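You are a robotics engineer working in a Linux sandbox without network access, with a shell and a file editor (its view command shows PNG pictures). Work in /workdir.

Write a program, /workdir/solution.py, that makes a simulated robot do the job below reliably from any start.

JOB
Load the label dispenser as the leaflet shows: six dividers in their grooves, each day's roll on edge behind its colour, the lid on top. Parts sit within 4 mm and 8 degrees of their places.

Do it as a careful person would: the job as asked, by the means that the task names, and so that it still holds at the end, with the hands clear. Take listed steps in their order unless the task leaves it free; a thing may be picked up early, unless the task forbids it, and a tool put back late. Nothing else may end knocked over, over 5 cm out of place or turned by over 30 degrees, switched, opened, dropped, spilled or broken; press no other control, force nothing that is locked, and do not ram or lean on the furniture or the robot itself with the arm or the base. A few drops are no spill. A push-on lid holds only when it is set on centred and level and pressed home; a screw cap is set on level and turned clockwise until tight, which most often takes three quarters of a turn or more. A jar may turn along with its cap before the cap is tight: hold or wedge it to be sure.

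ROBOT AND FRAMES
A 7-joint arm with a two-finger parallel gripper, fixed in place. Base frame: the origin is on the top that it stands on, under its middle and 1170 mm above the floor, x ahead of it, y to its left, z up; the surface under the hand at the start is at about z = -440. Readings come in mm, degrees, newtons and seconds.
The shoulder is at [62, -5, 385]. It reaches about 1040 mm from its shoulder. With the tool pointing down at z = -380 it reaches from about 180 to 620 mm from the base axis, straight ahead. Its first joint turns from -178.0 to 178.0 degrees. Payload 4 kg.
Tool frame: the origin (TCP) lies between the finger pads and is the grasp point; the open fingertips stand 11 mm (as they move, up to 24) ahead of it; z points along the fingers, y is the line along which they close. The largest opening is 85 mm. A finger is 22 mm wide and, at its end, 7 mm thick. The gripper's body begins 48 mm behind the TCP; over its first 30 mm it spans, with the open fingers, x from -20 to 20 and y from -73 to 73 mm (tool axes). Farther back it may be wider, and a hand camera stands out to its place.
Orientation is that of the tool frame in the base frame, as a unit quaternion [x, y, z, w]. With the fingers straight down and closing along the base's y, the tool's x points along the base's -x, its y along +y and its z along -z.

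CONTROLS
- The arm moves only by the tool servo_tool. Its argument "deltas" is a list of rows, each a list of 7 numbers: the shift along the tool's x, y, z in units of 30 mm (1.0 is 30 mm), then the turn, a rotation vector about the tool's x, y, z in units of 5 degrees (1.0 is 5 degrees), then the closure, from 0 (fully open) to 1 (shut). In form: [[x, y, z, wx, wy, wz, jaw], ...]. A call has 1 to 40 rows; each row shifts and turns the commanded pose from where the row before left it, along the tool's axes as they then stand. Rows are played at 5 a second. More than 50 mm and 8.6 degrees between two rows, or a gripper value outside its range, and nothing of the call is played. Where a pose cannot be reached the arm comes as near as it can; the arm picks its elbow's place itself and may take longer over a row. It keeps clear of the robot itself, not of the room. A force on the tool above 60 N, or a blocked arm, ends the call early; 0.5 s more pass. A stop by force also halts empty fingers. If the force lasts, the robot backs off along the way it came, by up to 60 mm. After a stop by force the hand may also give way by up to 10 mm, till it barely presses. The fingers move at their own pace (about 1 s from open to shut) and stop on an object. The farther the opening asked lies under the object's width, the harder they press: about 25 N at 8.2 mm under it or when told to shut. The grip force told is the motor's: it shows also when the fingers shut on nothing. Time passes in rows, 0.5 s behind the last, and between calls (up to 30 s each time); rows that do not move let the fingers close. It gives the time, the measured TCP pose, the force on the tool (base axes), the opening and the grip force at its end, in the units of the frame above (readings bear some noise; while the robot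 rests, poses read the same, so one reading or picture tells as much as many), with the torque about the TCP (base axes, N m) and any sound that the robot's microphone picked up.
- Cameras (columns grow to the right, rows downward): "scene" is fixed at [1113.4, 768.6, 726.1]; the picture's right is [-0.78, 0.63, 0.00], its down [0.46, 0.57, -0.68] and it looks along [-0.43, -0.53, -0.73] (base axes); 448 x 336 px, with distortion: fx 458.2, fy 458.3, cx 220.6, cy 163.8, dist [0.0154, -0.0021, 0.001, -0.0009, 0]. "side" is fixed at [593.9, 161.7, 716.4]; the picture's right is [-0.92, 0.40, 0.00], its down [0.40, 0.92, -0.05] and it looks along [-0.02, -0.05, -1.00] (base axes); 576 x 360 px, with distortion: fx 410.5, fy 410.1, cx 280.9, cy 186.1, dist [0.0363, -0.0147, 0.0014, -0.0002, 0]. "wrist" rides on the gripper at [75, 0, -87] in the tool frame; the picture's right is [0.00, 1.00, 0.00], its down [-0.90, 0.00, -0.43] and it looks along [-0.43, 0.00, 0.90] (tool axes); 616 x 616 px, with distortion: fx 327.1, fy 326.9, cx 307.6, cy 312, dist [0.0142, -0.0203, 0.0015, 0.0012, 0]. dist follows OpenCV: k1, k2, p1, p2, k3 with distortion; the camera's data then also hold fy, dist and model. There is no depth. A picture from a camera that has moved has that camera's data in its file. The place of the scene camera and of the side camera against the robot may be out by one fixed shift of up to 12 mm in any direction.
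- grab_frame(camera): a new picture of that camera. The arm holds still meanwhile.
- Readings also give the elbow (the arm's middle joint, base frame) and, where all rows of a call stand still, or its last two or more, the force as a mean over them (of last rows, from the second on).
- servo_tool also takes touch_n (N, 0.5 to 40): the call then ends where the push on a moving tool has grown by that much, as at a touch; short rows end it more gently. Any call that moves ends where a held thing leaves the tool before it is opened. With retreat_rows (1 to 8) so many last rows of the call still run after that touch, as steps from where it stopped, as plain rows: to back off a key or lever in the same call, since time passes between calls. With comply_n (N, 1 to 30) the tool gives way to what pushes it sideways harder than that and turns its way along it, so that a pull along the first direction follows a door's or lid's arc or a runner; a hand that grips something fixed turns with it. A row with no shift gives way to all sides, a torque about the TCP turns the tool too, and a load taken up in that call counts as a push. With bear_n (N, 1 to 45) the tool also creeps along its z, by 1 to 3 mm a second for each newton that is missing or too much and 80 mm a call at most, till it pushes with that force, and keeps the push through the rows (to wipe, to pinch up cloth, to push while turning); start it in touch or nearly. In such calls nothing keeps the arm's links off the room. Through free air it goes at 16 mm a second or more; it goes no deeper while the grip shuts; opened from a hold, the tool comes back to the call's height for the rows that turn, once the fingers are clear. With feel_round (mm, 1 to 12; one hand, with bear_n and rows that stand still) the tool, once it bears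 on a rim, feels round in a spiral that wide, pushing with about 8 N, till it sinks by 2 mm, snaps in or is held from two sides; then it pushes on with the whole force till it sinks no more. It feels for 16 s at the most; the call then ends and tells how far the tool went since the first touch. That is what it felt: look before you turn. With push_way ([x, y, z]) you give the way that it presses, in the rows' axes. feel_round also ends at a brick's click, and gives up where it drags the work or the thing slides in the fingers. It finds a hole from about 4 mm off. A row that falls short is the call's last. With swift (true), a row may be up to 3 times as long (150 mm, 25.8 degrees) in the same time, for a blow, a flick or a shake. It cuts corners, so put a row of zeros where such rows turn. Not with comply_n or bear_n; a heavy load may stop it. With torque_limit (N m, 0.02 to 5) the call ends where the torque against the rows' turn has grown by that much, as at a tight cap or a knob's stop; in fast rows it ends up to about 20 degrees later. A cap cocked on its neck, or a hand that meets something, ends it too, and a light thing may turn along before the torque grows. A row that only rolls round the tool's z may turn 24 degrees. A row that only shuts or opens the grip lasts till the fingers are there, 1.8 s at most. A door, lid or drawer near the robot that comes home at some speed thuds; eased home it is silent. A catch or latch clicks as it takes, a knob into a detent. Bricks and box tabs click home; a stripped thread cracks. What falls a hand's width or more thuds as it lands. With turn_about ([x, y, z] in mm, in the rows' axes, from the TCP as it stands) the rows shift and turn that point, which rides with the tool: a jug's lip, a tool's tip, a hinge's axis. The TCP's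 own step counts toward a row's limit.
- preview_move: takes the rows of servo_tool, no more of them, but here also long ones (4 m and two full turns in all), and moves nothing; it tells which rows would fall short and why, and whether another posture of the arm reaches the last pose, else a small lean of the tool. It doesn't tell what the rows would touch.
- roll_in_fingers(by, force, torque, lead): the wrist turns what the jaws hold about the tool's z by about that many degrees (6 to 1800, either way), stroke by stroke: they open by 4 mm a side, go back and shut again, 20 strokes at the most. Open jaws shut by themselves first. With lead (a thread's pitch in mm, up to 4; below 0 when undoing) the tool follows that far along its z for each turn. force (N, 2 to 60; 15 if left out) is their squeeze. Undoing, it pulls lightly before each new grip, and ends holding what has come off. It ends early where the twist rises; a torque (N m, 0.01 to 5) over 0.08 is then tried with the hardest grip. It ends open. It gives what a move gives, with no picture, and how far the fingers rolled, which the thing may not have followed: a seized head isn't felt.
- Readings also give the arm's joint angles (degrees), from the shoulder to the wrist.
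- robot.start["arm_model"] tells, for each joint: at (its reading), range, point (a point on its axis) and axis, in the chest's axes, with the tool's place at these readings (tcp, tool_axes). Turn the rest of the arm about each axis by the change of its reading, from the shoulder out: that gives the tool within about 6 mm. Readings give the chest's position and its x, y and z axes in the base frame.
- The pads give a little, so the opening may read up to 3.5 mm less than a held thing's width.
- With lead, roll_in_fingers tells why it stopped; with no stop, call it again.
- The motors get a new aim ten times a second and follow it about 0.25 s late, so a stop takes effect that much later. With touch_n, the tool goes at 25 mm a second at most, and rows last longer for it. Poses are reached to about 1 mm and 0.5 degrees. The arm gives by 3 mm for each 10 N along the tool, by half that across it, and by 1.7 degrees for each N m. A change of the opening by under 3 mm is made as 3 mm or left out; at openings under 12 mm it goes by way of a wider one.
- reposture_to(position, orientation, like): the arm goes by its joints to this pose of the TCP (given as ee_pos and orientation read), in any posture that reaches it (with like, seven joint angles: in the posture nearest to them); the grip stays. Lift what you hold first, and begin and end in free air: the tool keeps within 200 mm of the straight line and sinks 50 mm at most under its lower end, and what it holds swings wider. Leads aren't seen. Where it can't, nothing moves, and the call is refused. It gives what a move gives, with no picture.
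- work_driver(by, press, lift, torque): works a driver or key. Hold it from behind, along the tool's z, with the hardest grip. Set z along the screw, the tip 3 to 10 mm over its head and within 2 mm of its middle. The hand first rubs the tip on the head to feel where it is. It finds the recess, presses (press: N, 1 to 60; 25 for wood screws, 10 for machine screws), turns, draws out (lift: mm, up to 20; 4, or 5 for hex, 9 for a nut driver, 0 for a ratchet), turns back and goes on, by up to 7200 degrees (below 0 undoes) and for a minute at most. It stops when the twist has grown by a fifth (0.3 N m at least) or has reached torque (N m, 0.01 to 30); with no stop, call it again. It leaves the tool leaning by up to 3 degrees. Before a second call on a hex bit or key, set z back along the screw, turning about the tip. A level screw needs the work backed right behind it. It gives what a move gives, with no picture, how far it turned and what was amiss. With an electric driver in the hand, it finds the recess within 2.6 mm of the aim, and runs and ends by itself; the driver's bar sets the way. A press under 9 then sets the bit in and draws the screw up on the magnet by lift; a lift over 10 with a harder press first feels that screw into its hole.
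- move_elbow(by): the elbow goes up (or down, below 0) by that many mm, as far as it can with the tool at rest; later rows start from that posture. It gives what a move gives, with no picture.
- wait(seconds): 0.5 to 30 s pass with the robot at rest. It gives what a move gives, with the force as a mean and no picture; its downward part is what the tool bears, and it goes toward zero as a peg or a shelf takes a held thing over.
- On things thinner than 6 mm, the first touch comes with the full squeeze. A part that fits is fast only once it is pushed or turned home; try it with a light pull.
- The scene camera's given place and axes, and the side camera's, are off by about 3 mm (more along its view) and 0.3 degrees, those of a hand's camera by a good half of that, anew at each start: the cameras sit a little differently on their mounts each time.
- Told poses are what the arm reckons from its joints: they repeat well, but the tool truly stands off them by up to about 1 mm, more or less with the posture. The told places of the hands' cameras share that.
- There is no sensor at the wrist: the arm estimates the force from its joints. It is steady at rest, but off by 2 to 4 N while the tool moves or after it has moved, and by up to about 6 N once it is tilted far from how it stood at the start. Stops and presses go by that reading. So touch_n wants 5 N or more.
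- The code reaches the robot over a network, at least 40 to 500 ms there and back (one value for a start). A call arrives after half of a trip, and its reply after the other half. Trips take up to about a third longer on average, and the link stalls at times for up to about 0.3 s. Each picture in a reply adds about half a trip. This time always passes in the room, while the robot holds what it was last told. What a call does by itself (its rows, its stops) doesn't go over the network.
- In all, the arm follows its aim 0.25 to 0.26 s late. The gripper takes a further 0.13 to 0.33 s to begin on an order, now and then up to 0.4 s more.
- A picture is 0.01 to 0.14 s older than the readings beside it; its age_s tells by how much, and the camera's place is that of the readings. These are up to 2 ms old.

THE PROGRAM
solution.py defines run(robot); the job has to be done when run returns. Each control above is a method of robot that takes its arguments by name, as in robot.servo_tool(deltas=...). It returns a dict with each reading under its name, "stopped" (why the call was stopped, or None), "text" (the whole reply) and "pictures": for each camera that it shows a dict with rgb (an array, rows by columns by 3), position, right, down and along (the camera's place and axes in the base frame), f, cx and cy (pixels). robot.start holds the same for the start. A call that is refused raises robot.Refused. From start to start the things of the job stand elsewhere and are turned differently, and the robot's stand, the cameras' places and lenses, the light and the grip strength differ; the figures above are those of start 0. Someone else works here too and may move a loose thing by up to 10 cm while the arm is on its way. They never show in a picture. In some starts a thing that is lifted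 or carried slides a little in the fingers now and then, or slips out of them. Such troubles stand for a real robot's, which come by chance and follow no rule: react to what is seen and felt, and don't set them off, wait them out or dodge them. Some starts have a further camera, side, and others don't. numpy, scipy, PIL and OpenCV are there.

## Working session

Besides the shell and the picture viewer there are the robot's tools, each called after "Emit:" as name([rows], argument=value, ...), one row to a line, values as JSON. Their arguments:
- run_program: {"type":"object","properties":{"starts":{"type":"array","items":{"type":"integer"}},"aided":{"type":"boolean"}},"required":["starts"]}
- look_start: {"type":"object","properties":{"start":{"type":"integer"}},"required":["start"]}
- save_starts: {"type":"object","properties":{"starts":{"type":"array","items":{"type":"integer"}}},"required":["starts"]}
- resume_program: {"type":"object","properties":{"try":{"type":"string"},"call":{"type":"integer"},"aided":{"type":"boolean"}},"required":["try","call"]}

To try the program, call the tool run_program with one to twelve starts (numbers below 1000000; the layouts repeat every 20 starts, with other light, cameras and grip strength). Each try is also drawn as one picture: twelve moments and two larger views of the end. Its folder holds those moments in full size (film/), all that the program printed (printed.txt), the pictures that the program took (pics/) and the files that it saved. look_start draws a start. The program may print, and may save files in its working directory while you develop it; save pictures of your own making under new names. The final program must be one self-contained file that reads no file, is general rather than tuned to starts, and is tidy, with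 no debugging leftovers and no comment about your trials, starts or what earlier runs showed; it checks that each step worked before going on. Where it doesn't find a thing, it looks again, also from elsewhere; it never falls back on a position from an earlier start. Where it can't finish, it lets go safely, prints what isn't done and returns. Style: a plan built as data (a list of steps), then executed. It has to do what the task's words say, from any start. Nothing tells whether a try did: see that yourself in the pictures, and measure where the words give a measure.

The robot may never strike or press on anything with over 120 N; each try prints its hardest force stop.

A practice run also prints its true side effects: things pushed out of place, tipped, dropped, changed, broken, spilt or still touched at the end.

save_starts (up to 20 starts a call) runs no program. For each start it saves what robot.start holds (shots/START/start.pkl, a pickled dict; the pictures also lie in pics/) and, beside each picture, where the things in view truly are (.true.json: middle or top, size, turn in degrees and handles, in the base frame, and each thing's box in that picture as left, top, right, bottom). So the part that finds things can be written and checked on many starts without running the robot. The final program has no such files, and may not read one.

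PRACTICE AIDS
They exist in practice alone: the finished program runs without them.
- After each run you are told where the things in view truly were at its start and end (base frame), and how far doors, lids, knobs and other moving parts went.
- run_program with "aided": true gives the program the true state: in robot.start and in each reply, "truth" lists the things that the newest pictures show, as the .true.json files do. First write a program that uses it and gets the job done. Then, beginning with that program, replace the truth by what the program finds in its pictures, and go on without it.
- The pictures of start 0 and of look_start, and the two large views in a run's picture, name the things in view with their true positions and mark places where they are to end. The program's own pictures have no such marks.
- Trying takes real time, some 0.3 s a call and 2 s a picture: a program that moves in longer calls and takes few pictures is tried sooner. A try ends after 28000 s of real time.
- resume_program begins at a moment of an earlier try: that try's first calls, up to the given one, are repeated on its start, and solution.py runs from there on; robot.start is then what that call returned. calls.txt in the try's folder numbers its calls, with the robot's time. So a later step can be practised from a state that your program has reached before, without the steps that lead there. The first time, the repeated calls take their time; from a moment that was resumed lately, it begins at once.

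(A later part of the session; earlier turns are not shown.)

```bash
cd /workdir && ls && wc -l src/*.py && cat src/a_base.py src/b_shapes.py src/c_view.py
```

```text
build.sh
dv.py
ev.py
ev2.py
ev3.py
fing.py
geo.py
geo2.py
lg.py
mask.py
mot.py
old
pics
reach.py
runs
shots
solution.py
src
start0
sub.py
t1.py
t2.py
t3.py
t4.py
t5.py
t6.py
t7.py
t8.py
t9.py
tools.py
v
   89 src/a_base.py
  146 src/b_shapes.py
  195 src/c_view.py
   35 src/c_z_held.py
  129 src/c_zz_find.py
  129 src/d_arm.py
  184 src/e_bench.py
  305 src/f_job.py
   52 src/z_dev.py
 1264 total
"""Loads the day label dispenser: six dividers, seven rolls, the lid.

Lengths are in mm and angles in degrees. A pose is a 4 x 4 matrix. Every part is found by
matching a model of its edges to the pictures, and is looked at again before it is taken,
while it is held, and after it has been let go.
"""
import copy
import itertools
from dataclasses import dataclass, field

import cv2
import numpy as np
from scipy.ndimage import maximum_filter
from scipy.optimize import linear_sum_assignment
from scipy.spatial.transform import Rotation

X, Y, Z = np.eye(3)

# The dispenser. Its x runs from Monday to Sunday, its y from the colour strip to the back.
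PITCH, FLOOR, RIM, END_TOP = 32.0, 5.0, 22.6, 70.0
DIVIDER_WIDTH, DIVIDER_HEIGHT = 75.0, 60.0
ROLL_RADIUS, ROLL_WIDTH, CORE_RADIUS = 27.5, 25.0, 19.0
LID_SKIRT, LID_TOP, HANDLE_TOP = 10.0, 13.5, 36.0
PLATE = 6.0
DAY_COLOURS = {
    "Monday": (50, 115, 210), "Tuesday": (240, 215, 30), "Wednesday": (230, 55, 50),
    "Thursday": (150, 85, 45), "Friday": (65, 180, 85), "Saturday": (245, 145, 45),
    "Sunday": (45, 40, 40),
}
DAYS = list(DAY_COLOURS)


class Trouble(Exception):
    """A step went wrong in a way that another attempt may put right."""


# ---------------------------------------------------------------------------- poses

def unit(vector):
    return vector / np.linalg.norm(vector, axis=-1, keepdims=True)


def wrap(angle, period=360.0):
    return (angle + period / 2) % period - period / 2


def bearing(vector):
    return float(np.degrees(np.arctan2(vector[1], vector[0])))


def level(yaw):
    return np.array([np.cos(np.radians(yaw)), np.sin(np.radians(yaw)), 0.0])


def pose_of(position=(0, 0, 0), turn=(0, 0, 0)):
    """A pose from a position and a rotation vector or matrix."""
    pose = np.eye(4)
    turn = np.asarray(turn, float)
    pose[:3, :3] = turn if turn.ndim == 2 else Rotation.from_rotvec(turn, degrees=True).as_matrix()
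    pose[:3, 3] = position
    return pose


def turn_of(pose):
    return Rotation.from_matrix(pose[:3, :3]).as_rotvec(degrees=True)


def inverse(pose):
    return pose_of(-pose[:3, :3].T @ pose[:3, 3], pose[:3, :3].T)


def apply(pose, points):
    return np.asarray(points, float) @ pose[:3, :3].T + pose[:3, 3]


def shifted(pose, by):
    return pose_of(by) @ pose


def turned(pose, turn, pivot):
    return pose_of(pivot, turn) @ pose_of(-np.asarray(pivot)) @ pose


def apart(one, other):
    """The distance and the angle between two poses."""
    between = inverse(one) @ other
    return np.linalg.norm(between[:3, 3]), np.linalg.norm(turn_of(between))


# ---------------------------------------------------------------------------- models

@dataclass(eq=False)
class Shape:
    """Points on a thing's edges, and convex solids that hide what lies behind them.

    A point with a surface normal lies on a rounded side: it is an edge only on the outline.
    """
    points: np.ndarray
    tangents: np.ndarray
    weights: np.ndarray
    normals: np.ndarray
    solids: list


def make_shape(edges, solids, spacing=3.0):
    """edges holds (start, end, weight) or (start, end, weight, surface normal)."""
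    samples = []
    for start, end, weight, *normal in edges:
        start, run = np.asarray(start, float), np.subtract(end, start)
        count = max(1, round(np.linalg.norm(run) / spacing))
        samples += [(start + run * (k + 0.5) / count, unit(run), weight, normal[0] if normal else 0 * X)
                    for k in range(count)]
    return Shape(*(np.array(column, float) for column in zip(*samples)), solids)


def block(corner, opposite, margin=0.3):
    return np.eye(3), np.minimum(corner, opposite) + margin, np.maximum(corner, opposite) - margin


def chain(points, weight=1.0):
    return [(a, b, weight) for a, b in zip(points, points[1:])]


def rectangle(x, y, half_x, half_y, z, weight=1.0):
    corners = [(-1, -1), (1, -1), (1, 1), (-1, 1), (-1, -1)]
    return chain([(x + i * half_x, y + j * half_y, z) for i, j in corners], weight)


def upright(angle):
    return np.roll(level(angle), 1)


def circle(x, radius, weight=1.0):
    return chain([x * X + radius * upright(a) for a in np.linspace(0, 360, 49)], weight)


def dispenser_shape():
    edges, solids = [], [block((-111, -41.5, 0), (111, 41.5, FLOOR))]
    for side in (-1, 1):
        edges += [((side * x, -40, END_TOP), (side * x, 40, END_TOP), 2) for x in (111, 113.6)]
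        edges += [((-111, side * y, RIM), (111, side * y, RIM), 1) for y in (38.4, 41.5)]
        edges += [((side * 112.3, y, RIM), (side * 112.3, y, END_TOP), 0.5) for y in (-42, 42)]
        edges += [((side * 111, -30, FLOOR), (side * 111, 30, FLOOR), 0.5)]
        solids += [block((side * 111, -41.8, 0), (side * 113.6, 41.8, END_TOP)),
                   block((-111, side * 38.4, 0), (111, side * 41.5, RIM))]
        for x in PITCH * np.arange(-3, 4):
            edges += [((x - 10, side * y, 8.2), (x + 10, side * y, 8.2), 0.5) for y in (15.1, 17.9)]
            edges += [((x + dx, side * 15.1, 8.2), (x + dx, side * 17.9, 8.2), 3) for dx in (-10.8, 10.8)]
        for x, dx in itertools.product(PITCH * np.arange(-2.5, 3), (-3.2, 3.2)):
            edges += [((x + dx, side * 32.8, RIM), (x + dx, side * 38.2, RIM), 1)]
    return make_shape(edges, solids)


def divider_corner(side, up):
    """The centre and the radius of one of a divider's corners."""
    radius = 8.0 if up > 0 else 0.5
    return np.array([0, side * (DIVIDER_WIDTH / 2 - radius), up * (DIVIDER_HEIGHT / 2 - radius)]), radius


def divider_shape():
    """Its x is its normal and its origin its middle."""
    outline, edges = [], []
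    for quarter, corner in enumerate([(1, 1), (-1, 1), (-1, -1), (1, -1)]):
        centre, radius = divider_corner(*corner)
        outline += [centre + radius * upright(90 * quarter + a) for a in ((0, 30, 60, 90) if radius > 1 else (45,))]
        for normal in (upright(90 * quarter + a) for a in range(5, 90, 10)):
            edges.append((centre + radius * normal - X, centre + radius * normal + X, 8, normal))
    edges += [edge for x in (-1.5, 1.5) for edge in chain([p + x * X for p in outline + outline[:1]])]
    normals = np.array([X, Y, Z, unit(Z + Y), unit(Z - Y)])
    extents = np.array([p + x * X for p in outline for x in (-1.5, 1.5)]) @ normals.T
    return make_shape(edges, [(normals, extents.min(0) + 0.25, extents.max(0) - 0.25)], 2.5)


def roll_shape():
    """Its x is its axis and its origin its middle."""
    edges = [(ROLL_RADIUS * n - 11 * X, ROLL_RADIUS * n + 11 * X, 1, n) for n in map(upright, range(0, 360, 10))]
    for side in (-1, 1):
        edges += circle(side * 12.5, ROLL_RADIUS, 0.6) + circle(side * 11.0, ROLL_RADIUS + 0.2)
        edges += circle(side * 12.9, CORE_RADIUS, 1.5)
    normals = np.array([X] + [upright(a) for a in range(0, 180, 15)])
    half = np.array([ROLL_WIDTH / 2 - 0.2] + [ROLL_RADIUS - 0.4] * 12)
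    return make_shape(edges, [(normals, -half, half)], 4.0)


def lid_shape():
    """Its x is its length and its origin the middle of its lower rim."""
    edges = rectangle(0, 0, 118.3, 45.7, LID_TOP) + rectangle(0, 0, 118.5, 46, 0, 0.4)
    edges += rectangle(0, 0, 29.5, 6.2, HANDLE_TOP - 0.8) + rectangle(0, 0, 29.5, 7, LID_TOP + 1.2)
    return make_shape(edges, [block((-118.3, -45.7, 0), (118.3, 45.7, LID_TOP)),
                              block((-29.5, -6.2, 0), (29.5, 6.2, HANDLE_TOP - 0.8))], 4.0)


def holder_shape(half_x, half_y, slots, ribs):
    """A plate with ribs (y, half length, half width, top) at each slot. Its origin lies under its middle."""
    edges = rectangle(0, 0, half_x, half_y, PLATE, 2)
    for slot, (y, half_length, half_width, top) in itertools.product(slots, ribs):
        edges += rectangle(slot[0, 3], slot[1, 3] + y, half_length, half_width, top, 0.5)
    return make_shape(edges, [block((-half_x, -half_y, 0), (half_x, half_y, PLATE))])


def joined(members):
    """One shape out of several (shape, pose) pairs."""
    columns = [(apply(pose, shape.points), shape.tangents @ pose[:3, :3].T, shape.weights, shape.normals @ pose[:3, :3].T)
               for shape, pose in members]
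    solids = []
    for shape, pose in members:
        for normals, low, high in shape.solids:
            normals = normals @ pose[:3, :3].T
            solids.append((normals, low + normals @ pose[:3, 3], high + normals @ pose[:3, 3]))
    return Shape(*map(np.concatenate, zip(*columns)), solids)


def fingertip(opening):
    """How far the fingertips stand ahead of the TCP."""
    return 24.2 - 57 * (1 - np.sqrt(1 - (opening / 114 - 0.087) ** 2))


def hand_solids(opening):
    tip, gap = fingertip(opening), opening / 2
    solids = [block((-17, -42, -170), (17, 42, -49))]
    for side in (-1, 1):
        solids += [block((-12.3, side * (gap - 0.8), tip + 1.2), (12.3, side * (gap + 8.5), tip - 39)),
                   block((-10, side * gap, tip - 9), (10, side * (gap + 15), tip - 39)),
                   block((-21, side * (0.6 * gap + 2), tip - 50), (21, side * (gap + 22), -100)),
                   block((-20, side * (gap + 2), tip - 33), (20, side * (gap + 17), -100)),
                   block((-15, side * (gap + 2), tip - 41), (15, side * 85, -100))]
    return solids


DISPENSER, DIVIDER, ROLL, LID = dispenser_shape(), divider_shape(), roll_shape(), lid_shape()
RACK_SLOTS = [pose_of((33 * x, 0, PLATE + DIVIDER_HEIGHT / 2)) for x in np.arange(-2.5, 3)]
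TRAY_SLOTS = [pose_of((28 * x, 88 * y, PLATE + ROLL_RADIUS))
              for y in (-1, 0, 1) for x in range(abs(y) - 2, 3, 2)]
RACK = holder_shape(94.5, 45, RACK_SLOTS, [(0, 4, 22.5, 17)])
TRAY = holder_shape(75.5, 115.3, TRAY_SLOTS, [(y, 13.5, 1.5, 10) for y in (-16.5, 16.5)])
# ---------------------------------------------------------------------------- pictures

WRIST_MOUNT = pose_of((75, 0, -86.8), np.array([[0, -0.90259, -0.43051], [1, 0, 0], [0, -0.43051, 0.90259]]))


def hidden(points, eye, bodies):
    """Which points lie behind one of the (pose, solids) bodies."""
    behind = np.zeros(len(points), bool)
    for pose, solids in bodies:
        back = inverse(pose)
        local, local_eye = apply(back, points), apply(back, eye)
        for normals, low, high in solids:
            start = local @ normals.T
            run = normals @ local_eye - start + 1e-9
            a, b = (low - start) / run, (high - start) / run
            enter, leave = np.minimum(a, b).max(1), np.maximum(a, b).min(1)
            behind |= (enter < leave) & (leave > 0) & (enter < 1)
    return behind


class View:
    """A picture with its camera. A wrist view also knows where the hand is in it."""

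    def __init__(self, picture, mount=None, opening=85.0):
        axes = np.array([picture["right"], picture["down"], picture["along"]], float).T
        self.pose = pose_of(picture["position"], Rotation.from_matrix(axes).as_matrix())
        self.rgb = np.asarray(picture["rgb"], np.float32)[..., :3].copy()
        self.focal = np.array([picture["f"], picture.get("fy", picture["f"])], float)
        self.centre = np.array([picture["cx"], picture["cy"]], float)
        self.lens = np.array(picture.get("dist", np.zeros(5)), float)
        self.tool, self.hand = None, []
        if mount is not None:
            self.tool = self.pose @ inverse(WRIST_MOUNT)
            self.pose = self.tool @ mount
            self.hand = [(self.tool, hand_solids(opening))]

    @property
    def eye(self):
        return self.pose[:3, 3]

    def moved_to(self, tool, opening):
        """The same wrist camera with the tool at another pose, to tell what it would see from there."""
        view = copy.copy(self)
        view.pose, view.tool, view.hand = tool @ inverse(self.tool) @ self.pose, tool, [(tool, hand_solids(opening))]
        return view

    def project(self, points):
        """The pixels of points, and whether each lies in the picture."""
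        local = (points - self.eye) @ self.pose[:3, :3]
        depth = np.maximum(local[..., 2], 1.0)
        x, y = np.clip(local[..., 0] / depth, -1.4, 1.4), np.clip(local[..., 1] / depth, -1.4, 1.4)
        k1, k2, p1, p2, k3 = self.lens
        r2 = x * x + y * y
        gain = 1 + r2 * (k1 + r2 * (k2 + r2 * k3))
        pixels = np.stack([x * gain + 2 * p1 * x * y + p2 * (r2 + 2 * x * x),
                           y * gain + 2 * p2 * x * y + p1 * (r2 + 2 * y * y)], -1) * self.focal + self.centre
        inside = (pixels > 3) & (pixels < np.array(self.rgb.shape[1::-1]) - 4)
        return pixels, inside.all(-1) & (local[..., 2] > 20)

    def sample(self, pixels, image=None):
        grid = pixels.reshape(len(pixels), -1, 2).astype(np.float32)
        image = self.rgb if image is None else image
        values = cv2.remap(image, grid, None, cv2.INTER_LINEAR, borderMode=cv2.BORDER_REPLICATE)
        return values.reshape(pixels.shape[:-1] + image.shape[2:])

    def sees(self, points, bodies=()):
        """Which points lie in the picture, behind neither the hand nor one of the bodies."""
        return self.project(points)[1] & ~hidden(points, self.eye, [*bodies, *self.hand])


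# ---------------------------------------------------------------------------- fitting a model

STEP = 0.5


def contrast(one, other):
    return np.linalg.norm(one - other, axis=-1) / (40 + (one + other).mean(-1) / 2)


def edge_worth(strength):
    return strength ** 2 / (strength ** 2 + 0.12 ** 2)


@dataclass
class Fit:
    pose: np.ndarray
    support: float = 0.0
    count: int = 0

    @property
    def merit(self):
        """The share of the model's visible points that lie on edges, less if these are few."""
        return self.support * self.count / (self.count + 15)

    @property
    def evidence(self):
        """How many more of its points lie on edges than would by chance."""
        return (self.support - 0.4) * self.count


class EdgeScan:
    """How strong the picture's edges are along the normal through each visible model point."""

    def __init__(self, shape, pose, views, others, reach):
        points, tangents = apply(pose, shape.points), shape.tangents @ pose[:3, :3].T
        self.offsets = np.arange(-reach, reach + STEP / 2, STEP)
        across = np.arange(-reach - STEP, reach + 1.5 * STEP, STEP)
        nudges = [apply(pose @ pose_of(0.1 * d[:3], 0.1 * d[3:]), shape.points) for d in np.eye(6)]
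        strengths, slopes, weights = [np.zeros((0, len(self.offsets)))], [np.zeros((0, 6))], [np.zeros(0)]
        for view in views:
            pixels = view.project(points)[0]
            along = view.project(points + tangents)[0] - pixels
            length = np.linalg.norm(along, axis=1) + 1e-9
            keep = view.sees(points, [(pose, shape.solids), *others])
            keep &= length * np.linalg.norm(points - view.eye, axis=1) > 0.12 * view.focal[0]
            keep &= np.abs((shape.normals * unit(apply(inverse(pose), view.eye) - shape.points)).sum(1)) < 0.088
            if not keep.any():
                continue
            pixels, along = pixels[keep], along[keep] / length[keep, None]
            normal = along[:, ::-1] * (1, -1)
            grid = pixels[:, None] + across[:, None] * normal[:, None]
            profile = sum(view.sample(grid + t * along[:, None]) for t in (-1.5, -0.5, 0.5, 1.5)) / 4
            strengths.append(contrast(profile[:, 2:], profile[:, :-2]))
            slopes.append(np.stack([((view.project(n[keep])[0] - pixels) * normal).sum(1) / 0.1 for n in nudges], 1))
            weights.append(shape.weights[keep])
        self.strength, self.slope, self.weight = map(np.concatenate, (strengths, slopes, weights))
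        self.count = len(self.weight)

    def peaks(self):
        """The places of the strength's local maxima, and how much each counts (0 to 1)."""
        left, middle, right = self.strength[:, :-2], self.strength[:, 1:-1], self.strength[:, 2:]
        is_peak = (middle >= left) & (middle > right)
        place = self.offsets[1:-1] + STEP * is_peak * (right - left) / (2 * (2 * middle - left - right) + 1e-9)
        return place, is_peak * edge_worth(middle)

    def search(self, spread):
        """The change of pose, within about twice the spread, that puts most points on edges."""
        random = np.random.default_rng(0)
        stride = max(1, self.count // 350)
        slope, weight = self.slope[::stride], self.weight[::stride]
        place, worth = (a[::stride] for a in self.peaks())
        rows = np.arange(len(slope))
        best = np.zeros((1, 6))
        for scale, width, keep in ((1.0, 2.5, 24), (0.35, 1.5, 10), (0.12, 0.9, 1)):
            near = np.exp(-0.5 * ((self.offsets[:, None] - self.offsets[1:-1]) / width) ** 2)
            score = np.pad((worth[:, None] * near).max(2), ((0, 0), (1, 1)))
            trials = np.vstack([best, best[random.integers(len(best), size=2500)]
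                                + scale * spread * random.standard_normal((2500, 6))])
            columns = np.rint((trials @ slope.T - self.offsets[0]) / STEP).astype(int) + 1
            total = score[rows, np.clip(columns, 0, score.shape[1] - 1)] @ weight / weight.sum()
            total -= 0.004 * ((trials / (spread + 1e-9)) ** 2).sum(1)
            best = trials[np.argsort(-total)[:keep]]
        return best[0]


def fit(shape, guess, views, spread, others=()):
    """Fits a shape to views. spread: how far off each of the guess's own six axes may be."""
    spread = np.asarray(spread, float)
    scan = EdgeScan(shape, guess, views, others, 2)
    if scan.count < 12:
        return Fit(guess)
    reach = np.clip(np.ceil(2.5 * np.percentile(np.linalg.norm(scan.slope * spread, axis=1), 80)), 4, 40)
    change = EdgeScan(shape, guess, views, others, reach).search(spread)
    stiffness = 1 / (spread + 1e-4) ** 2
    for width in (2.0, 1.3, 0.9, 0.7):
        scan = EdgeScan(shape, guess @ pose_of(change[:3], change[3:]), views, others, 5)
        if scan.count < 12:
            return Fit(guess)
        place, worth = scan.peaks()
        step = np.zeros(6)
        for _ in range(5):
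            miss = place - (scan.slope @ step)[:, None]
            vote = worth * np.exp(-0.5 * (miss / width) ** 2)
            share = vote / (vote.sum(1, keepdims=True) + 0.15) * scan.weight[:, None] * 0.3
            normal = scan.slope.T @ (scan.slope * share.sum(1, keepdims=True)) + np.diag(stiffness)
            step += np.linalg.solve(normal, scan.slope.T @ (share * miss).sum(1) - stiffness * (change + step))
        change = change + step
    on_edge = (worth * (np.abs(miss) < 1.1)).max(1)
    return Fit(guess @ pose_of(change[:3], change[3:]), on_edge @ scan.weight / scan.weight.sum(), scan.count)


def calibrate_wrist(pictures):
    """Where the wrist camera truly sits on the tool, from the outline of the open hand."""
    outline = [((11, 43, 8.05), (11, 48.4, 8.05), 2), ((-11, 42.7, 6), (-11, 42.7, -24), 1),
               ((6, 42.5, 11), (-5.4, 42.5, 11), 1), ((11, 48.7, 7), (11, 48.7, 1), 1),
               ((15, 32, -45.15), (15, 17.5, -62.4), 0.3), ((15, 7.4, -50.75), (15, 13.8, -50.75), 1),
               ((15, 0.4, -52.5), (15, 6.7, -50.85), 1), ((15, 14.15, -51), (15, 14.15, -52.8), 1)]
    to_camera = inverse(WRIST_MOUNT)
    shape = make_shape([(apply(to_camera, np.multiply(a, (1, side, 1))), apply(to_camera, np.multiply(b, (1, side, 1))), w)
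                        for a, b, w in outline for side in (-1, 1)], [], 1.0)
    views = [View({**picture, "position": np.zeros(3), "right": X, "down": Y, "along": Z}) for picture in pictures]
    found = fit(shape, np.eye(4), views, (1.3, 1.3, 1.3, 0.12, 0.12, 0.12))
    return WRIST_MOUNT @ inverse(found.pose) if found.support > 0.4 else WRIST_MOUNT
```

```bash
cd /workdir && cat src/c_z_held.py src/c_zz_find.py src/d_arm.py
```

```text
def divider_in_hand(view, held):
    """The pose in the tool of a held divider, from the two ends of its edge, which is all that shows."""
    eye = apply(inverse(view.tool), view.eye) * (1, 0, 1)
    angles = np.arange(-14, 64, 0.1)
    arc = eye + 135 * np.stack([-np.sin(np.radians(angles)), 0 * angles, np.cos(np.radians(angles))], 1)
    left, middle, right = (
        view.sample(view.project(apply(view.tool, arc[:, None] + np.outer(ys, Y)))[0]).mean(1)
        for ys in ((-3.0, -2.5), (-0.6, 0, 0.6), (2.5, 3.0)))

    def along(line):
        return contrast(np.roll(line, 3, 0), np.roll(line, -3, 0))

    def mean_before(values):
        return np.mean([np.roll(values, k) for k in range(3, 18)], 0)

    across = edge_worth(np.maximum(along(middle) - np.minimum(along(left), along(right)), 0))
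    across *= along(middle) / (maximum_filter(along(middle), 9) + 1e-6)
    sides = edge_worth(np.minimum(contrast(middle, left), contrast(middle, right)))
    ending = mean_before(sides) - np.roll(mean_before(sides), -20)
    near = across * (0.7 - 0.3 * ending)
    far = across * (0.8 + 0.2 * ending) * np.clip(mean_before(middle.mean(1)) / 90 - 0.3, 0, 1)

    aside, drop, turn = (a.ravel() for a in np.meshgrid(
        np.arange(-3, 3.1, 0.5), np.arange(-3, 26, 0.25), np.arange(-7, 7.1, 0.25)))
    score = -0.5 * (aside / 0.9) ** 2 - 0.5 * (turn / (0.5 + 0.2 * np.clip(drop, 0, 8))) ** 2
    score -= np.minimum(0.5 * (drop / 1.2) ** 2, np.where(drop > 0, 1.2 + 0.03 * drop, 9))
    to_camera, pivot = np.sign(held[0, 1]), apply(inverse(held), 10 * Z)
    for sign, evidence in ((1, near), (-1, far)):
        corner, radius = divider_corner(sign * to_camera, -sign)
        moved = Rotation.from_rotvec(np.outer(turn, X), degrees=True).apply(corner - pivot) + pivot
        ray = apply(held, moved + np.outer(aside, Y) - np.outer(drop, Z)) - eye
        tangent = np.arctan2(-ray[:, 0], ray[:, 2]) - sign * np.arcsin(radius / np.linalg.norm(ray, axis=1))
        score += 5 * np.interp(np.degrees(tangent), angles, evidence)
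    best = np.argmax(score)
    return held @ turned(pose_of(aside[best] * Y - drop[best] * Z), turn[best] * X, pivot + aside[best] * Y - drop[best] * Z)
# ---------------------------------------------------------------------------- finding things

def ground_grid(centre, half, cell):
    steps = np.arange(-half, half + cell / 2, cell)
    x, y = np.meshgrid(centre[0] + steps, centre[1] + steps)
    return np.stack([x, y, np.full_like(x, centre[2])], -1)


def rectify(view, grid):
    """The picture laid on a grid of points, and which of these it shows."""
    image = view.sample(view.project(grid)[0], cv2.GaussianBlur(view.rgb, (0, 0), 0.8))
    return image, view.sees(grid.reshape(-1, 3)).reshape(grid.shape[:2])


def sight_point(view, height):
    """Where a camera's axis meets a level plane."""
    axis = view.pose[:3, 2]
    return view.eye + axis * (height - view.eye[2]) / axis[2]


def table_height(scene, views, heights):
    """The height at which the colours of the scene picture agree best with those of other views."""
    def pattern(view, grid):
        image, seen = rectify(view, grid)
        tint = image / (image.sum(2, keepdims=True) + 60)
        tint = np.dstack([tint[..., 0] - tint[..., 2], tint[..., 0] - tint[..., 1]]) * seen[..., None]
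        around = cv2.GaussianBlur(tint, (0, 0), 6) / (cv2.GaussianBlur(seen * 1.0, (0, 0), 6) + 1e-6)[..., None]
        return np.tanh((tint - around) / 0.06) * seen[..., None]

    def agreement(height):
        grid = ground_grid(sight_point(scene, height), 420, 10)
        reference = pattern(scene, grid)
        others = [pattern(view, grid) for view in views]
        return sum((reference * other).sum() / np.sqrt((other ** 2).sum() * (reference ** 2).sum() + 1e3) for other in others)

    return float(max(heights, key=agreement))


class EdgeMaps:
    """A view's edges laid on level planes over the table, sorted by their direction."""
    CELL, LAYER, DIRECTIONS = 3.0, 7.0, 12

    def __init__(self, view, centre, half):
        self.view, self.centre, self.half, self.layers = view, np.array(centre, float), half, {}
        self.colour = cv2.GaussianBlur(view.rgb, (0, 0), 0.7)

    def layer(self, index):
        if index not in self.layers:
            grid = ground_grid(self.centre + index * self.LAYER * Z, self.half, self.CELL)
            coarse = grid[::3, ::3]
            seen = self.view.sees(coarse.reshape(-1, 3)).reshape(coarse.shape[:2]).astype(np.uint8)
            seen = cv2.resize(cv2.erode(seen, None), grid.shape[:2], interpolation=cv2.INTER_NEAREST)
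            image = self.view.sample(self.view.project(grid)[0], self.colour)
            dx, dy = (cv2.Scharr(image, -1, *d) / 16 / (40 + image.mean(2, keepdims=True)) for d in ((1, 0), (0, 1)))
            xx, yy, xy = (dx * dx).sum(2), (dy * dy).sum(2), (dx * dy).sum(2)
            normal, worth = np.arctan2(2 * xy, xx - yy), edge_worth(0.6 * np.sqrt(xx + yy))
            maps = np.array([cv2.dilate(worth * np.exp(4 * (-np.cos(normal - a) - 1)), np.ones((2, 2)))
                             for a in np.linspace(0, 2 * np.pi, self.DIRECTIONS, endpoint=False, dtype=np.float32)])
            maps = np.array([cv2.GaussianBlur(m, (0, 0), 0.8) for m in maps - 0.8 * maps.mean(0)])
            self.layers[index] = np.pad(maps * seen, ((0, 0), (50, 50), (50, 50)))
        return self.layers[index]

    def match(self, shape, rest, yaws):
        """For each cell, how well the shape in its resting pose matches there, and at what yaw."""
        points, tangents = apply(rest, shape.points), shape.tangents @ rest[:3, :3].T
        on_top = ~hidden(points, 500 * Z, [(rest, shape.solids)]) & (np.abs(tangents[:, 2]) < 0.5)
        on_top &= np.abs(shape.normals @ rest[2, :3]) < 0.1
        chosen = np.flatnonzero(on_top)[::max(1, on_top.sum() // 130)]
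        size = len(self.layer(0)[0]) - 100
        best, best_yaw = np.full((size, size), -1.0), np.zeros((size, size))
        for yaw in yaws:
            total = np.zeros((size, size), np.float32)
            for point, tangent in zip(apply(pose_of(turn=yaw * Z), points[chosen]), tangents[chosen]):
                column, row = np.rint(point[:2] / self.CELL).astype(int) + 50
                direction = round((bearing(tangent) + yaw) * self.DIRECTIONS / 180) % self.DIRECTIONS
                total += self.layer(round(point[2] / self.LAYER))[direction, row:row + size, column:column + size]
            best_yaw[total > best * len(chosen)] = yaw
            best = np.maximum(best, total / len(chosen))
        return best, best_yaw

    def candidates(self, shape, rest, yaws, count):
        """The poses at which the shape matches best."""
        score, yaw = self.match(shape, rest, yaws)
        grid = ground_grid(self.centre, self.half, self.CELL)
        cells = np.argwhere(score == maximum_filter(score, 9))
        cells = sorted(map(tuple, cells), key=lambda cell: -score[cell])[:count]
        return [pose_of(grid[cell], yaw[cell] * Z) @ rest for cell in cells]


# ---------------------------------------------------------------------------- colours

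def ink(view, points, bodies):
    """The colour of a printed surface, apart from its lettering; None if too little of it shows."""
    points = points[view.sees(points, bodies)]
    if len(points) < 20:
        return None
    colours = view.sample(view.project(points)[0])
    purity = colours.max(1) - 2 * colours.min(1)
    return np.median(colours[purity >= np.percentile(purity, 65)], 0)


def roll_colour(view, pose, bodies):
    normals = np.array([upright(a) for a in range(0, 360, 4)])
    normals = normals[normals @ unit(apply(inverse(pose), view.eye)) > 0.45]
    band = (ROLL_RADIUS * normals[:, None] + np.outer(np.arange(-8, 9, 2), X)).reshape(-1, 3)
    return ink(view, apply(pose, band), bodies)


def strip_patch(bay):
    """Points on one day's field of the colour strip."""
    return np.array([(PITCH * (bay - 3) + x, -41.8, z) for x in range(-12, 13, 2) for z in range(6, 18, 2)])


def tones(colours):
    """A set of colours, freed of the brightness and the cast that they share."""
    logs = np.log(np.array(colours, float) + 0.35 * np.mean(colours))
    return logs - logs.mean(0)


def likeness_to_week(colours):
    """How well seven colours follow those of the days, from -1 to 1."""
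    seen, week = tones(colours), tones(list(DAY_COLOURS.values()))
    return (seen * week).sum() / (np.linalg.norm(week) * max(np.linalg.norm(seen), 1.0))


def days_of(colours):
    """The day that each of seven colours stands for."""
    misfit = ((tones(colours)[:, None] - tones(list(DAY_COLOURS.values()))) ** 2).sum(2)
    return linear_sum_assignment(misfit)[1]
# ---------------------------------------------------------------------------- the arm

FULL_OPENING, WRIST_LENGTH, NEAREST, FARTHEST = 85.0, 309.5, 262.0, 720.0


def tool_pose(position, heading, lean=(0, 0, 0)):
    """The tool pointing down with its camera towards heading, then leaned by a rotation vector."""
    return pose_of(position, lean) @ pose_of(turn=heading * Z) @ pose_of(turn=180 * X)


def lean_of(pose):
    axis = np.cross(-Z, pose[:3, 2])
    sine = np.linalg.norm(axis) + 1e-12
    return axis / sine * np.degrees(np.arctan2(sine, -pose[2, 2]))


def heading_of(pose):
    return bearing((pose_of(turn=-lean_of(pose)) @ pose)[:3, 0])


def rows_through(poses, opening):
    steps = [inverse(a) @ b for a, b in zip(poses, poses[1:])]
    return [[*map(float, step[:3, 3] / 30), *map(float, turn_of(step) / 5), 1 - opening / FULL_OPENING] for step in steps]


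class Arm:
    """Moves the tool through poses and keeps track of the pose last commanded."""

    def __init__(self, robot):
        self.robot, self.state = robot, robot.start
        self.aim, self.opening = self.pose, FULL_OPENING
        self.mount = calibrate_wrist([robot.start["pictures"]["wrist"]])
        first_joint = np.array(robot.start["arm_model"]["point"][0])
        self.shoulder = np.array(robot.start["chest position"]) + first_joint * (1, 1, 0)

    @property
    def pose(self):
        return pose_of(self.state["ee_pos"], Rotation.from_quat(self.state["orientation"]).as_matrix())

    @property
    def width(self):
        return self.state["gripper_width"]

    def view(self, camera="wrist"):
        picture = self.robot.grab_frame(camera=camera)["pictures"][camera]
        return View(picture, self.mount, max(self.width, 0)) if camera == "wrist" else View(picture)

    def stretch(self, pose):
        """How far the wrist would be beyond its farthest place (above 0) or its nearest (below 0)."""
        distance = np.linalg.norm(apply(pose, -WRIST_LENGTH * Z) - self.shoulder)
        return distance - np.clip(distance, NEAREST, FARTHEST)

    def reachable(self, pose):
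        """The pose, leaned as far as it takes to bring the wrist within reach."""
        outwards = np.cross(pose[:3, 3] - self.shoulder, Z)
        for _ in range(90):
            stretch = self.stretch(pose)
            if abs(stretch) < 4:
                break
            pose = turned(pose, 0.5 * np.sign(stretch) * unit(outwards), pose[:3, 3])
        return pose

    def twist(self, pose):
        """The camera's heading, counted from straight away from the shoulder."""
        return wrap(heading_of(pose) - bearing(pose[:3, 3] - self.shoulder))

    def line(self, start, goal, stride, eased=True):
        """Poses on the way from start to goal. The camera never swings past the robot's side of the tool."""
        origin, run = start[:3, 3], goal[:3, 3] - start[:3, 3]
        sweep = wrap(bearing(goal[:3, 3] - self.shoulder) - bearing(origin - self.shoulder))
        turn, tilt = self.twist(goal) - self.twist(start) + sweep, lean_of(goal) - lean_of(start)
        if abs(wrap(turn)) < 15:
            turn = wrap(turn)
        size = max(np.linalg.norm(run) / stride, np.hypot(turn, np.linalg.norm(tilt)) / (stride / 5))
        count = max(1, int(np.ceil(size)))
        pace = np.minimum(1, 0.4 * np.minimum(np.arange(count + 2) + 1, np.arange(count + 2)[::-1] + 1))
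        pace = pace if eased and count > 1 else np.ones(count)
        shares = np.cumsum(pace)[:-1] / pace.sum()
        return [self.reachable(tool_pose(origin + s * run, heading_of(start) + s * turn, lean_of(start) + s * tilt))
                for s in shares] + [goal]

    def route(self, start, goals, stride, eased=True):
        poses = [start]
        for goal in goals:
            if max(apart(poses[-1], goal)) > 0.05:
                poses += self.line(poses[-1], goal, stride, eased)
        return poses

    def play(self, poses, **options):
        """Runs through the poses. Returns why the arm stopped early, or None."""
        for first in range(0, len(poses) - 1, 40):
            part = poses[first:first + 41]
            self.state = self.robot.servo_tool(deltas=rows_through(part, self.opening), **options)
            stopped = self.state["stopped"] or ("out of reach" if "out of reach" in self.state["text"] else None)
            if stopped:
                self.aim = self.pose
                return stopped
            self.aim = part[-1]
        return None

    def move(self, *goals, stride=36.0):
        """Moves through free air."""
        poses = self.route(self.aim, goals, stride)
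        stopped = self.play(poses + poses[-1:])
        if stopped:
            raise Trouble(f"the arm stopped: {stopped}")
        miss = inverse(self.aim) @ self.pose
        share = 0.25 if np.linalg.norm(miss[:3, 3]) < 3 else 1.0
        self.aim = self.aim @ pose_of(share * miss[:3, 3], share * turn_of(miss))

    def feel(self, goal, force, stride=4.0):
        """Moves slowly until it is there or touches. Returns how far short it ended."""
        stopped = self.play(self.route(self.aim, [goal], stride, False), touch_n=force)
        if stopped and "as much as was asked" not in stopped:
            raise Trouble(f"the arm stopped: {stopped}")
        return float(np.linalg.norm(self.pose[:3, 3] - goal[:3, 3]))

    def grip(self, opening):
        self.opening = float(opening)
        self.play([self.aim] * 3)

    def can_follow(self, goals):
        """Whether the joints allow a way through these poses."""
        for stride in (120, 200, 400):
            poses = self.route(self.aim, goals, stride, False)
            if len(poses) <= 41:
                break
        reply = self.robot.preview_move(deltas=rows_through(poses, self.opening))
        return "short" not in reply["text"]
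```

```bash
cd /workdir && cat src/e_bench.py
```

```text
# ---------------------------------------------------------------------------- what stands where

FOUND, CLEAR_HEIGHT = 0.45, 160.0


@dataclass(eq=False)
class Thing:
    name: str
    shape: Shape
    pose: np.ndarray = field(default_factory=pose_of)
    contents: list = field(default_factory=list)

    @property
    def position(self):
        return self.pose[:3, 3]

    def whole(self):
        """Its shape together with what stands in it."""
        return joined([(thing.shape, inverse(self.pose) @ thing.pose) for thing in (self, *self.contents)])

    def move_to(self, pose):
        """Sets it down level at another pose, with all that stands in it."""
        pose = pose_of(pose[:3, 3], bearing(pose[:3, 0]) * Z)
        for thing in self.contents:
            thing.pose = pose @ inverse(self.pose) @ thing.pose
        self.pose = pose


class Bench:
    """Finds the things on the table and keeps track of them."""

    def __init__(self, arm):
        self.arm, self.table, self.known, self.overviews = arm, None, [], []
        self.start_view = View(arm.robot.start["pictures"]["wrist"], arm.mount)
        self.dispenser, self.lid = Thing("dispenser", DISPENSER), Thing("lid", LID)
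        self.rack = Thing("rack", RACK, contents=[Thing("divider", DIVIDER, slot) for slot in RACK_SLOTS])
        self.tray = Thing("tray", TRAY, contents=[Thing("roll", ROLL, slot) for slot in TRAY_SLOTS])
        self.dividers, self.rolls = [], []

    def bodies(self, *but):
        return [(thing.pose, thing.shape.solids) for thing in self.known if thing not in but]

    def holder_of(self, part):
        return next((thing for thing in self.known if part in thing.contents), None)

    def above(self, pose, height=CLEAR_HEIGHT):
        return self.arm.reachable(shifted(pose, (self.table + height - pose[2, 3]) * Z))

    def travel(self, goal):
        """Goes up, across and down."""
        height = max(self.arm.aim[2, 3] - self.table, goal[2, 3] - self.table, CLEAR_HEIGHT)
        self.arm.move(self.above(self.arm.aim, height), self.above(goal, height), goal)

    def look_at(self, points, eye):
        """A picture from about the given place, with the hand turned so that it shows the points."""
        arm = self.arm
        arm.opening = FULL_OPENING

        def cost(pose):
            unseen = 1 - self.start_view.moved_to(pose, arm.opening).sees(points).mean()
            return 150 * unseen + np.linalg.norm(lean_of(pose)) + abs(arm.twist(pose)) / 15 + 99 * (abs(arm.twist(pose)) > 135)

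        headings = bearing(eye - arm.shoulder) + np.arange(0, 360, 15)
        self.travel(min((arm.reachable(tool_pose(eye, h) @ pose_of(-arm.mount[:3, 3])) for h in headings), key=cost))
        return arm.view()

    def look_down(self, spot, height, half):
        """A picture of the table round a spot, from a camera that high above it."""
        spot = np.array([spot[0], spot[1], self.table])
        eye = spot + height * Z + 0.15 * height * unit((spot - self.arm.shoulder) * (1, 1, 0))
        return self.look_at(ground_grid(spot, half, half / 4).reshape(-1, 3), eye)

    def views_round(self, spot, height):
        """The overviews at hand, then new ones from above a spot and from all round it."""
        yield from list(self.overviews)
        outwards = bearing(spot - self.arm.shoulder)
        for offset in (0 * X, 280 * level(outwards + 90), 280 * level(outwards - 90), 180 * level(outwards)):
            yield self.look_down(spot + offset, height, 300)

    def best_match(self, thing, view, spot, half, depth=0.4):
        """Where round a spot the thing fits a view best. It may stand about depth off the table's height."""
        shape, others = thing.whole(), self.bodies(thing, *thing.contents)
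        yaws = bearing(thing.pose[:3, 0]) + np.arange(-90, 90, 4)
        guesses = EdgeMaps(view, (spot[0], spot[1], self.table), half).candidates(shape, np.eye(4), yaws, 6)
        free = [guess for guess in guesses if all(
            np.linalg.norm((guess[:3, 3] - other.position)[:2]) > 70
            for other in self.known if other is not thing and other.shape in (DISPENSER, RACK, TRAY))]
        fits = [fit(shape, guess, [view], (4, 4, depth, 0.1, 0.1, 2), others) for guess in free]
        return max(fits, key=lambda found: found.evidence, default=Fit(thing.pose))

    def find(self, thing, spot):
        """Looks for a thing until a close picture bears it out. Returns that picture."""
        for overview in self.views_round(spot, 500):
            guess = self.best_match(thing, overview, spot, 480)
            note("guess", thing.name, guess)
            if guess.merit < 0.8 * FOUND:
                continue
            view = self.look_down(guess.pose[:3, 3], 330, 120)
            found = self.best_match(thing, view, guess.pose[:3, 3], 200)
            note("find", thing.name, found)
            if found.merit > FOUND:
                thing.move_to(found.pose)
                self.known += [new for new in (thing, *thing.contents) if new not in self.known]
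                return view
        raise Trouble(f"the {thing.name} is not to be seen")

    def track(self, thing, view):
        """Makes sure that a thing is still where it was, and follows it if not."""
        stayed = fit(thing.whole(), thing.pose, [view], (3, 3, 0.4, 0.1, 0.1, 1.5), self.bodies(thing, *thing.contents))
        moved = self.best_match(thing, view, thing.position, 240)
        note("track", thing.name, stayed, moved)
        return moved if moved.merit > stayed.merit + 0.03 and moved.evidence > stayed.evidence else stayed

    # The survey

    def find_dispenser(self):
        """Finds the table's height and the dispenser. The hand stays high until both are sure."""
        arm, start = self.arm, self.start_view.tool[2, 3]
        scene, heights = arm.view("scene"), np.arange(start - 800, start - 120, 10)
        self.table = table_height(scene, [self.start_view], heights)
        spot = sight_point(scene, self.table)
        views = [self.start_view]
        for view in self.views_round(spot, max(520, start - self.table + 90)):
            views.append(view)
            self.table = table_height(scene, views, heights)
            guess = self.best_match(self.dispenser, view, spot, 480, 12)
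            note("first", self.table, guess)
            if guess.merit < FOUND:
                continue
            self.table = guess.pose[2, 3]
            second = self.look_down(guess.pose[:3, 3], 430, 300)
            guess = self.best_match(self.dispenser, second, guess.pose[:3, 3], 200, 10)
            found = fit(DISPENSER, guess.pose, [view, second], (2, 2, 5, 0.1, 0.1, 1))
            note("second", guess, found)
            if guess.merit > FOUND:
                self.table, self.dispenser.pose = guess.pose[2, 3], guess.pose
                self.known, self.overviews = [self.dispenser], [second, view]
                return
        raise Trouble("the dispenser is not to be seen")

    def read_strip(self):
        """Tells the dispenser's front from its back by the colour strip, and measures the table's height."""
        dispenser, views = self.dispenser, self.overviews[:1]
        if dispenser.pose[:3, 1] @ (dispenser.position - self.arm.shoulder) > 0:
            dispenser.pose = dispenser.pose @ pose_of(turn=180 * Z)
        for _ in range(2):
            patches = [strip_patch(bay) for bay in range(7)]
            view = self.look_at(apply(dispenser.pose, DISPENSER.points[::8]), apply(dispenser.pose, (0, -175, 290)))
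            found = self.best_match(dispenser, view, dispenser.position, 240, 3)
            views = [*views, view] if apart(found.pose, dispenser.pose)[0] < 12 else [view]
            found = fit(DISPENSER, found.pose, views, (2, 2, 4, 0.05, 0.05, 0.7))
            note("strip fit", found)
            if found.merit > FOUND:
                dispenser.pose, self.table = found.pose, found.pose[2, 3]
                colours = [ink(view, apply(dispenser.pose, patch), []) for patch in patches]
                note("strip", colours, all(c is not None for c in colours) and likeness_to_week(colours))
                if all(colour is not None for colour in colours) and likeness_to_week(colours) > 0.5:
                    return
            dispenser.pose = dispenser.pose @ pose_of(turn=180 * Z)
        raise Trouble("the colour strip is not to be read")

    def find_dividers(self):
        self.rack.move_to(self.dispenser.pose)
        self.find(self.rack, self.dispenser.position)
        self.dividers = sorted(self.rack.contents, key=lambda divider: apart(divider.pose, self.dispenser.pose)[0])

    def find_rolls(self):
        self.tray.move_to(self.dispenser.pose)
        view, rolls = self.find(self.tray, self.dispenser.position), self.tray.contents
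        colours = [roll_colour(view, roll.pose, self.bodies(roll)) for roll in rolls]
        note("rolls", colours, [roll.pose for roll in rolls])
        if any(colour is None for colour in colours):
            raise Trouble("a roll is hidden")
        order = np.argsort(days_of(colours))
        note("week", likeness_to_week([colours[k] for k in order]))
        if likeness_to_week([colours[k] for k in order]) < 0.8:
            raise Trouble("the rolls do not have the colours of the days")
        self.rolls = [rolls[k] for k in order]
        for roll, day in zip(self.rolls, DAYS):
            roll.name = f"{day} roll"

    def find_lid(self):
        self.lid.pose = self.dispenser.pose
        self.find(self.lid, self.dispenser.position)
```

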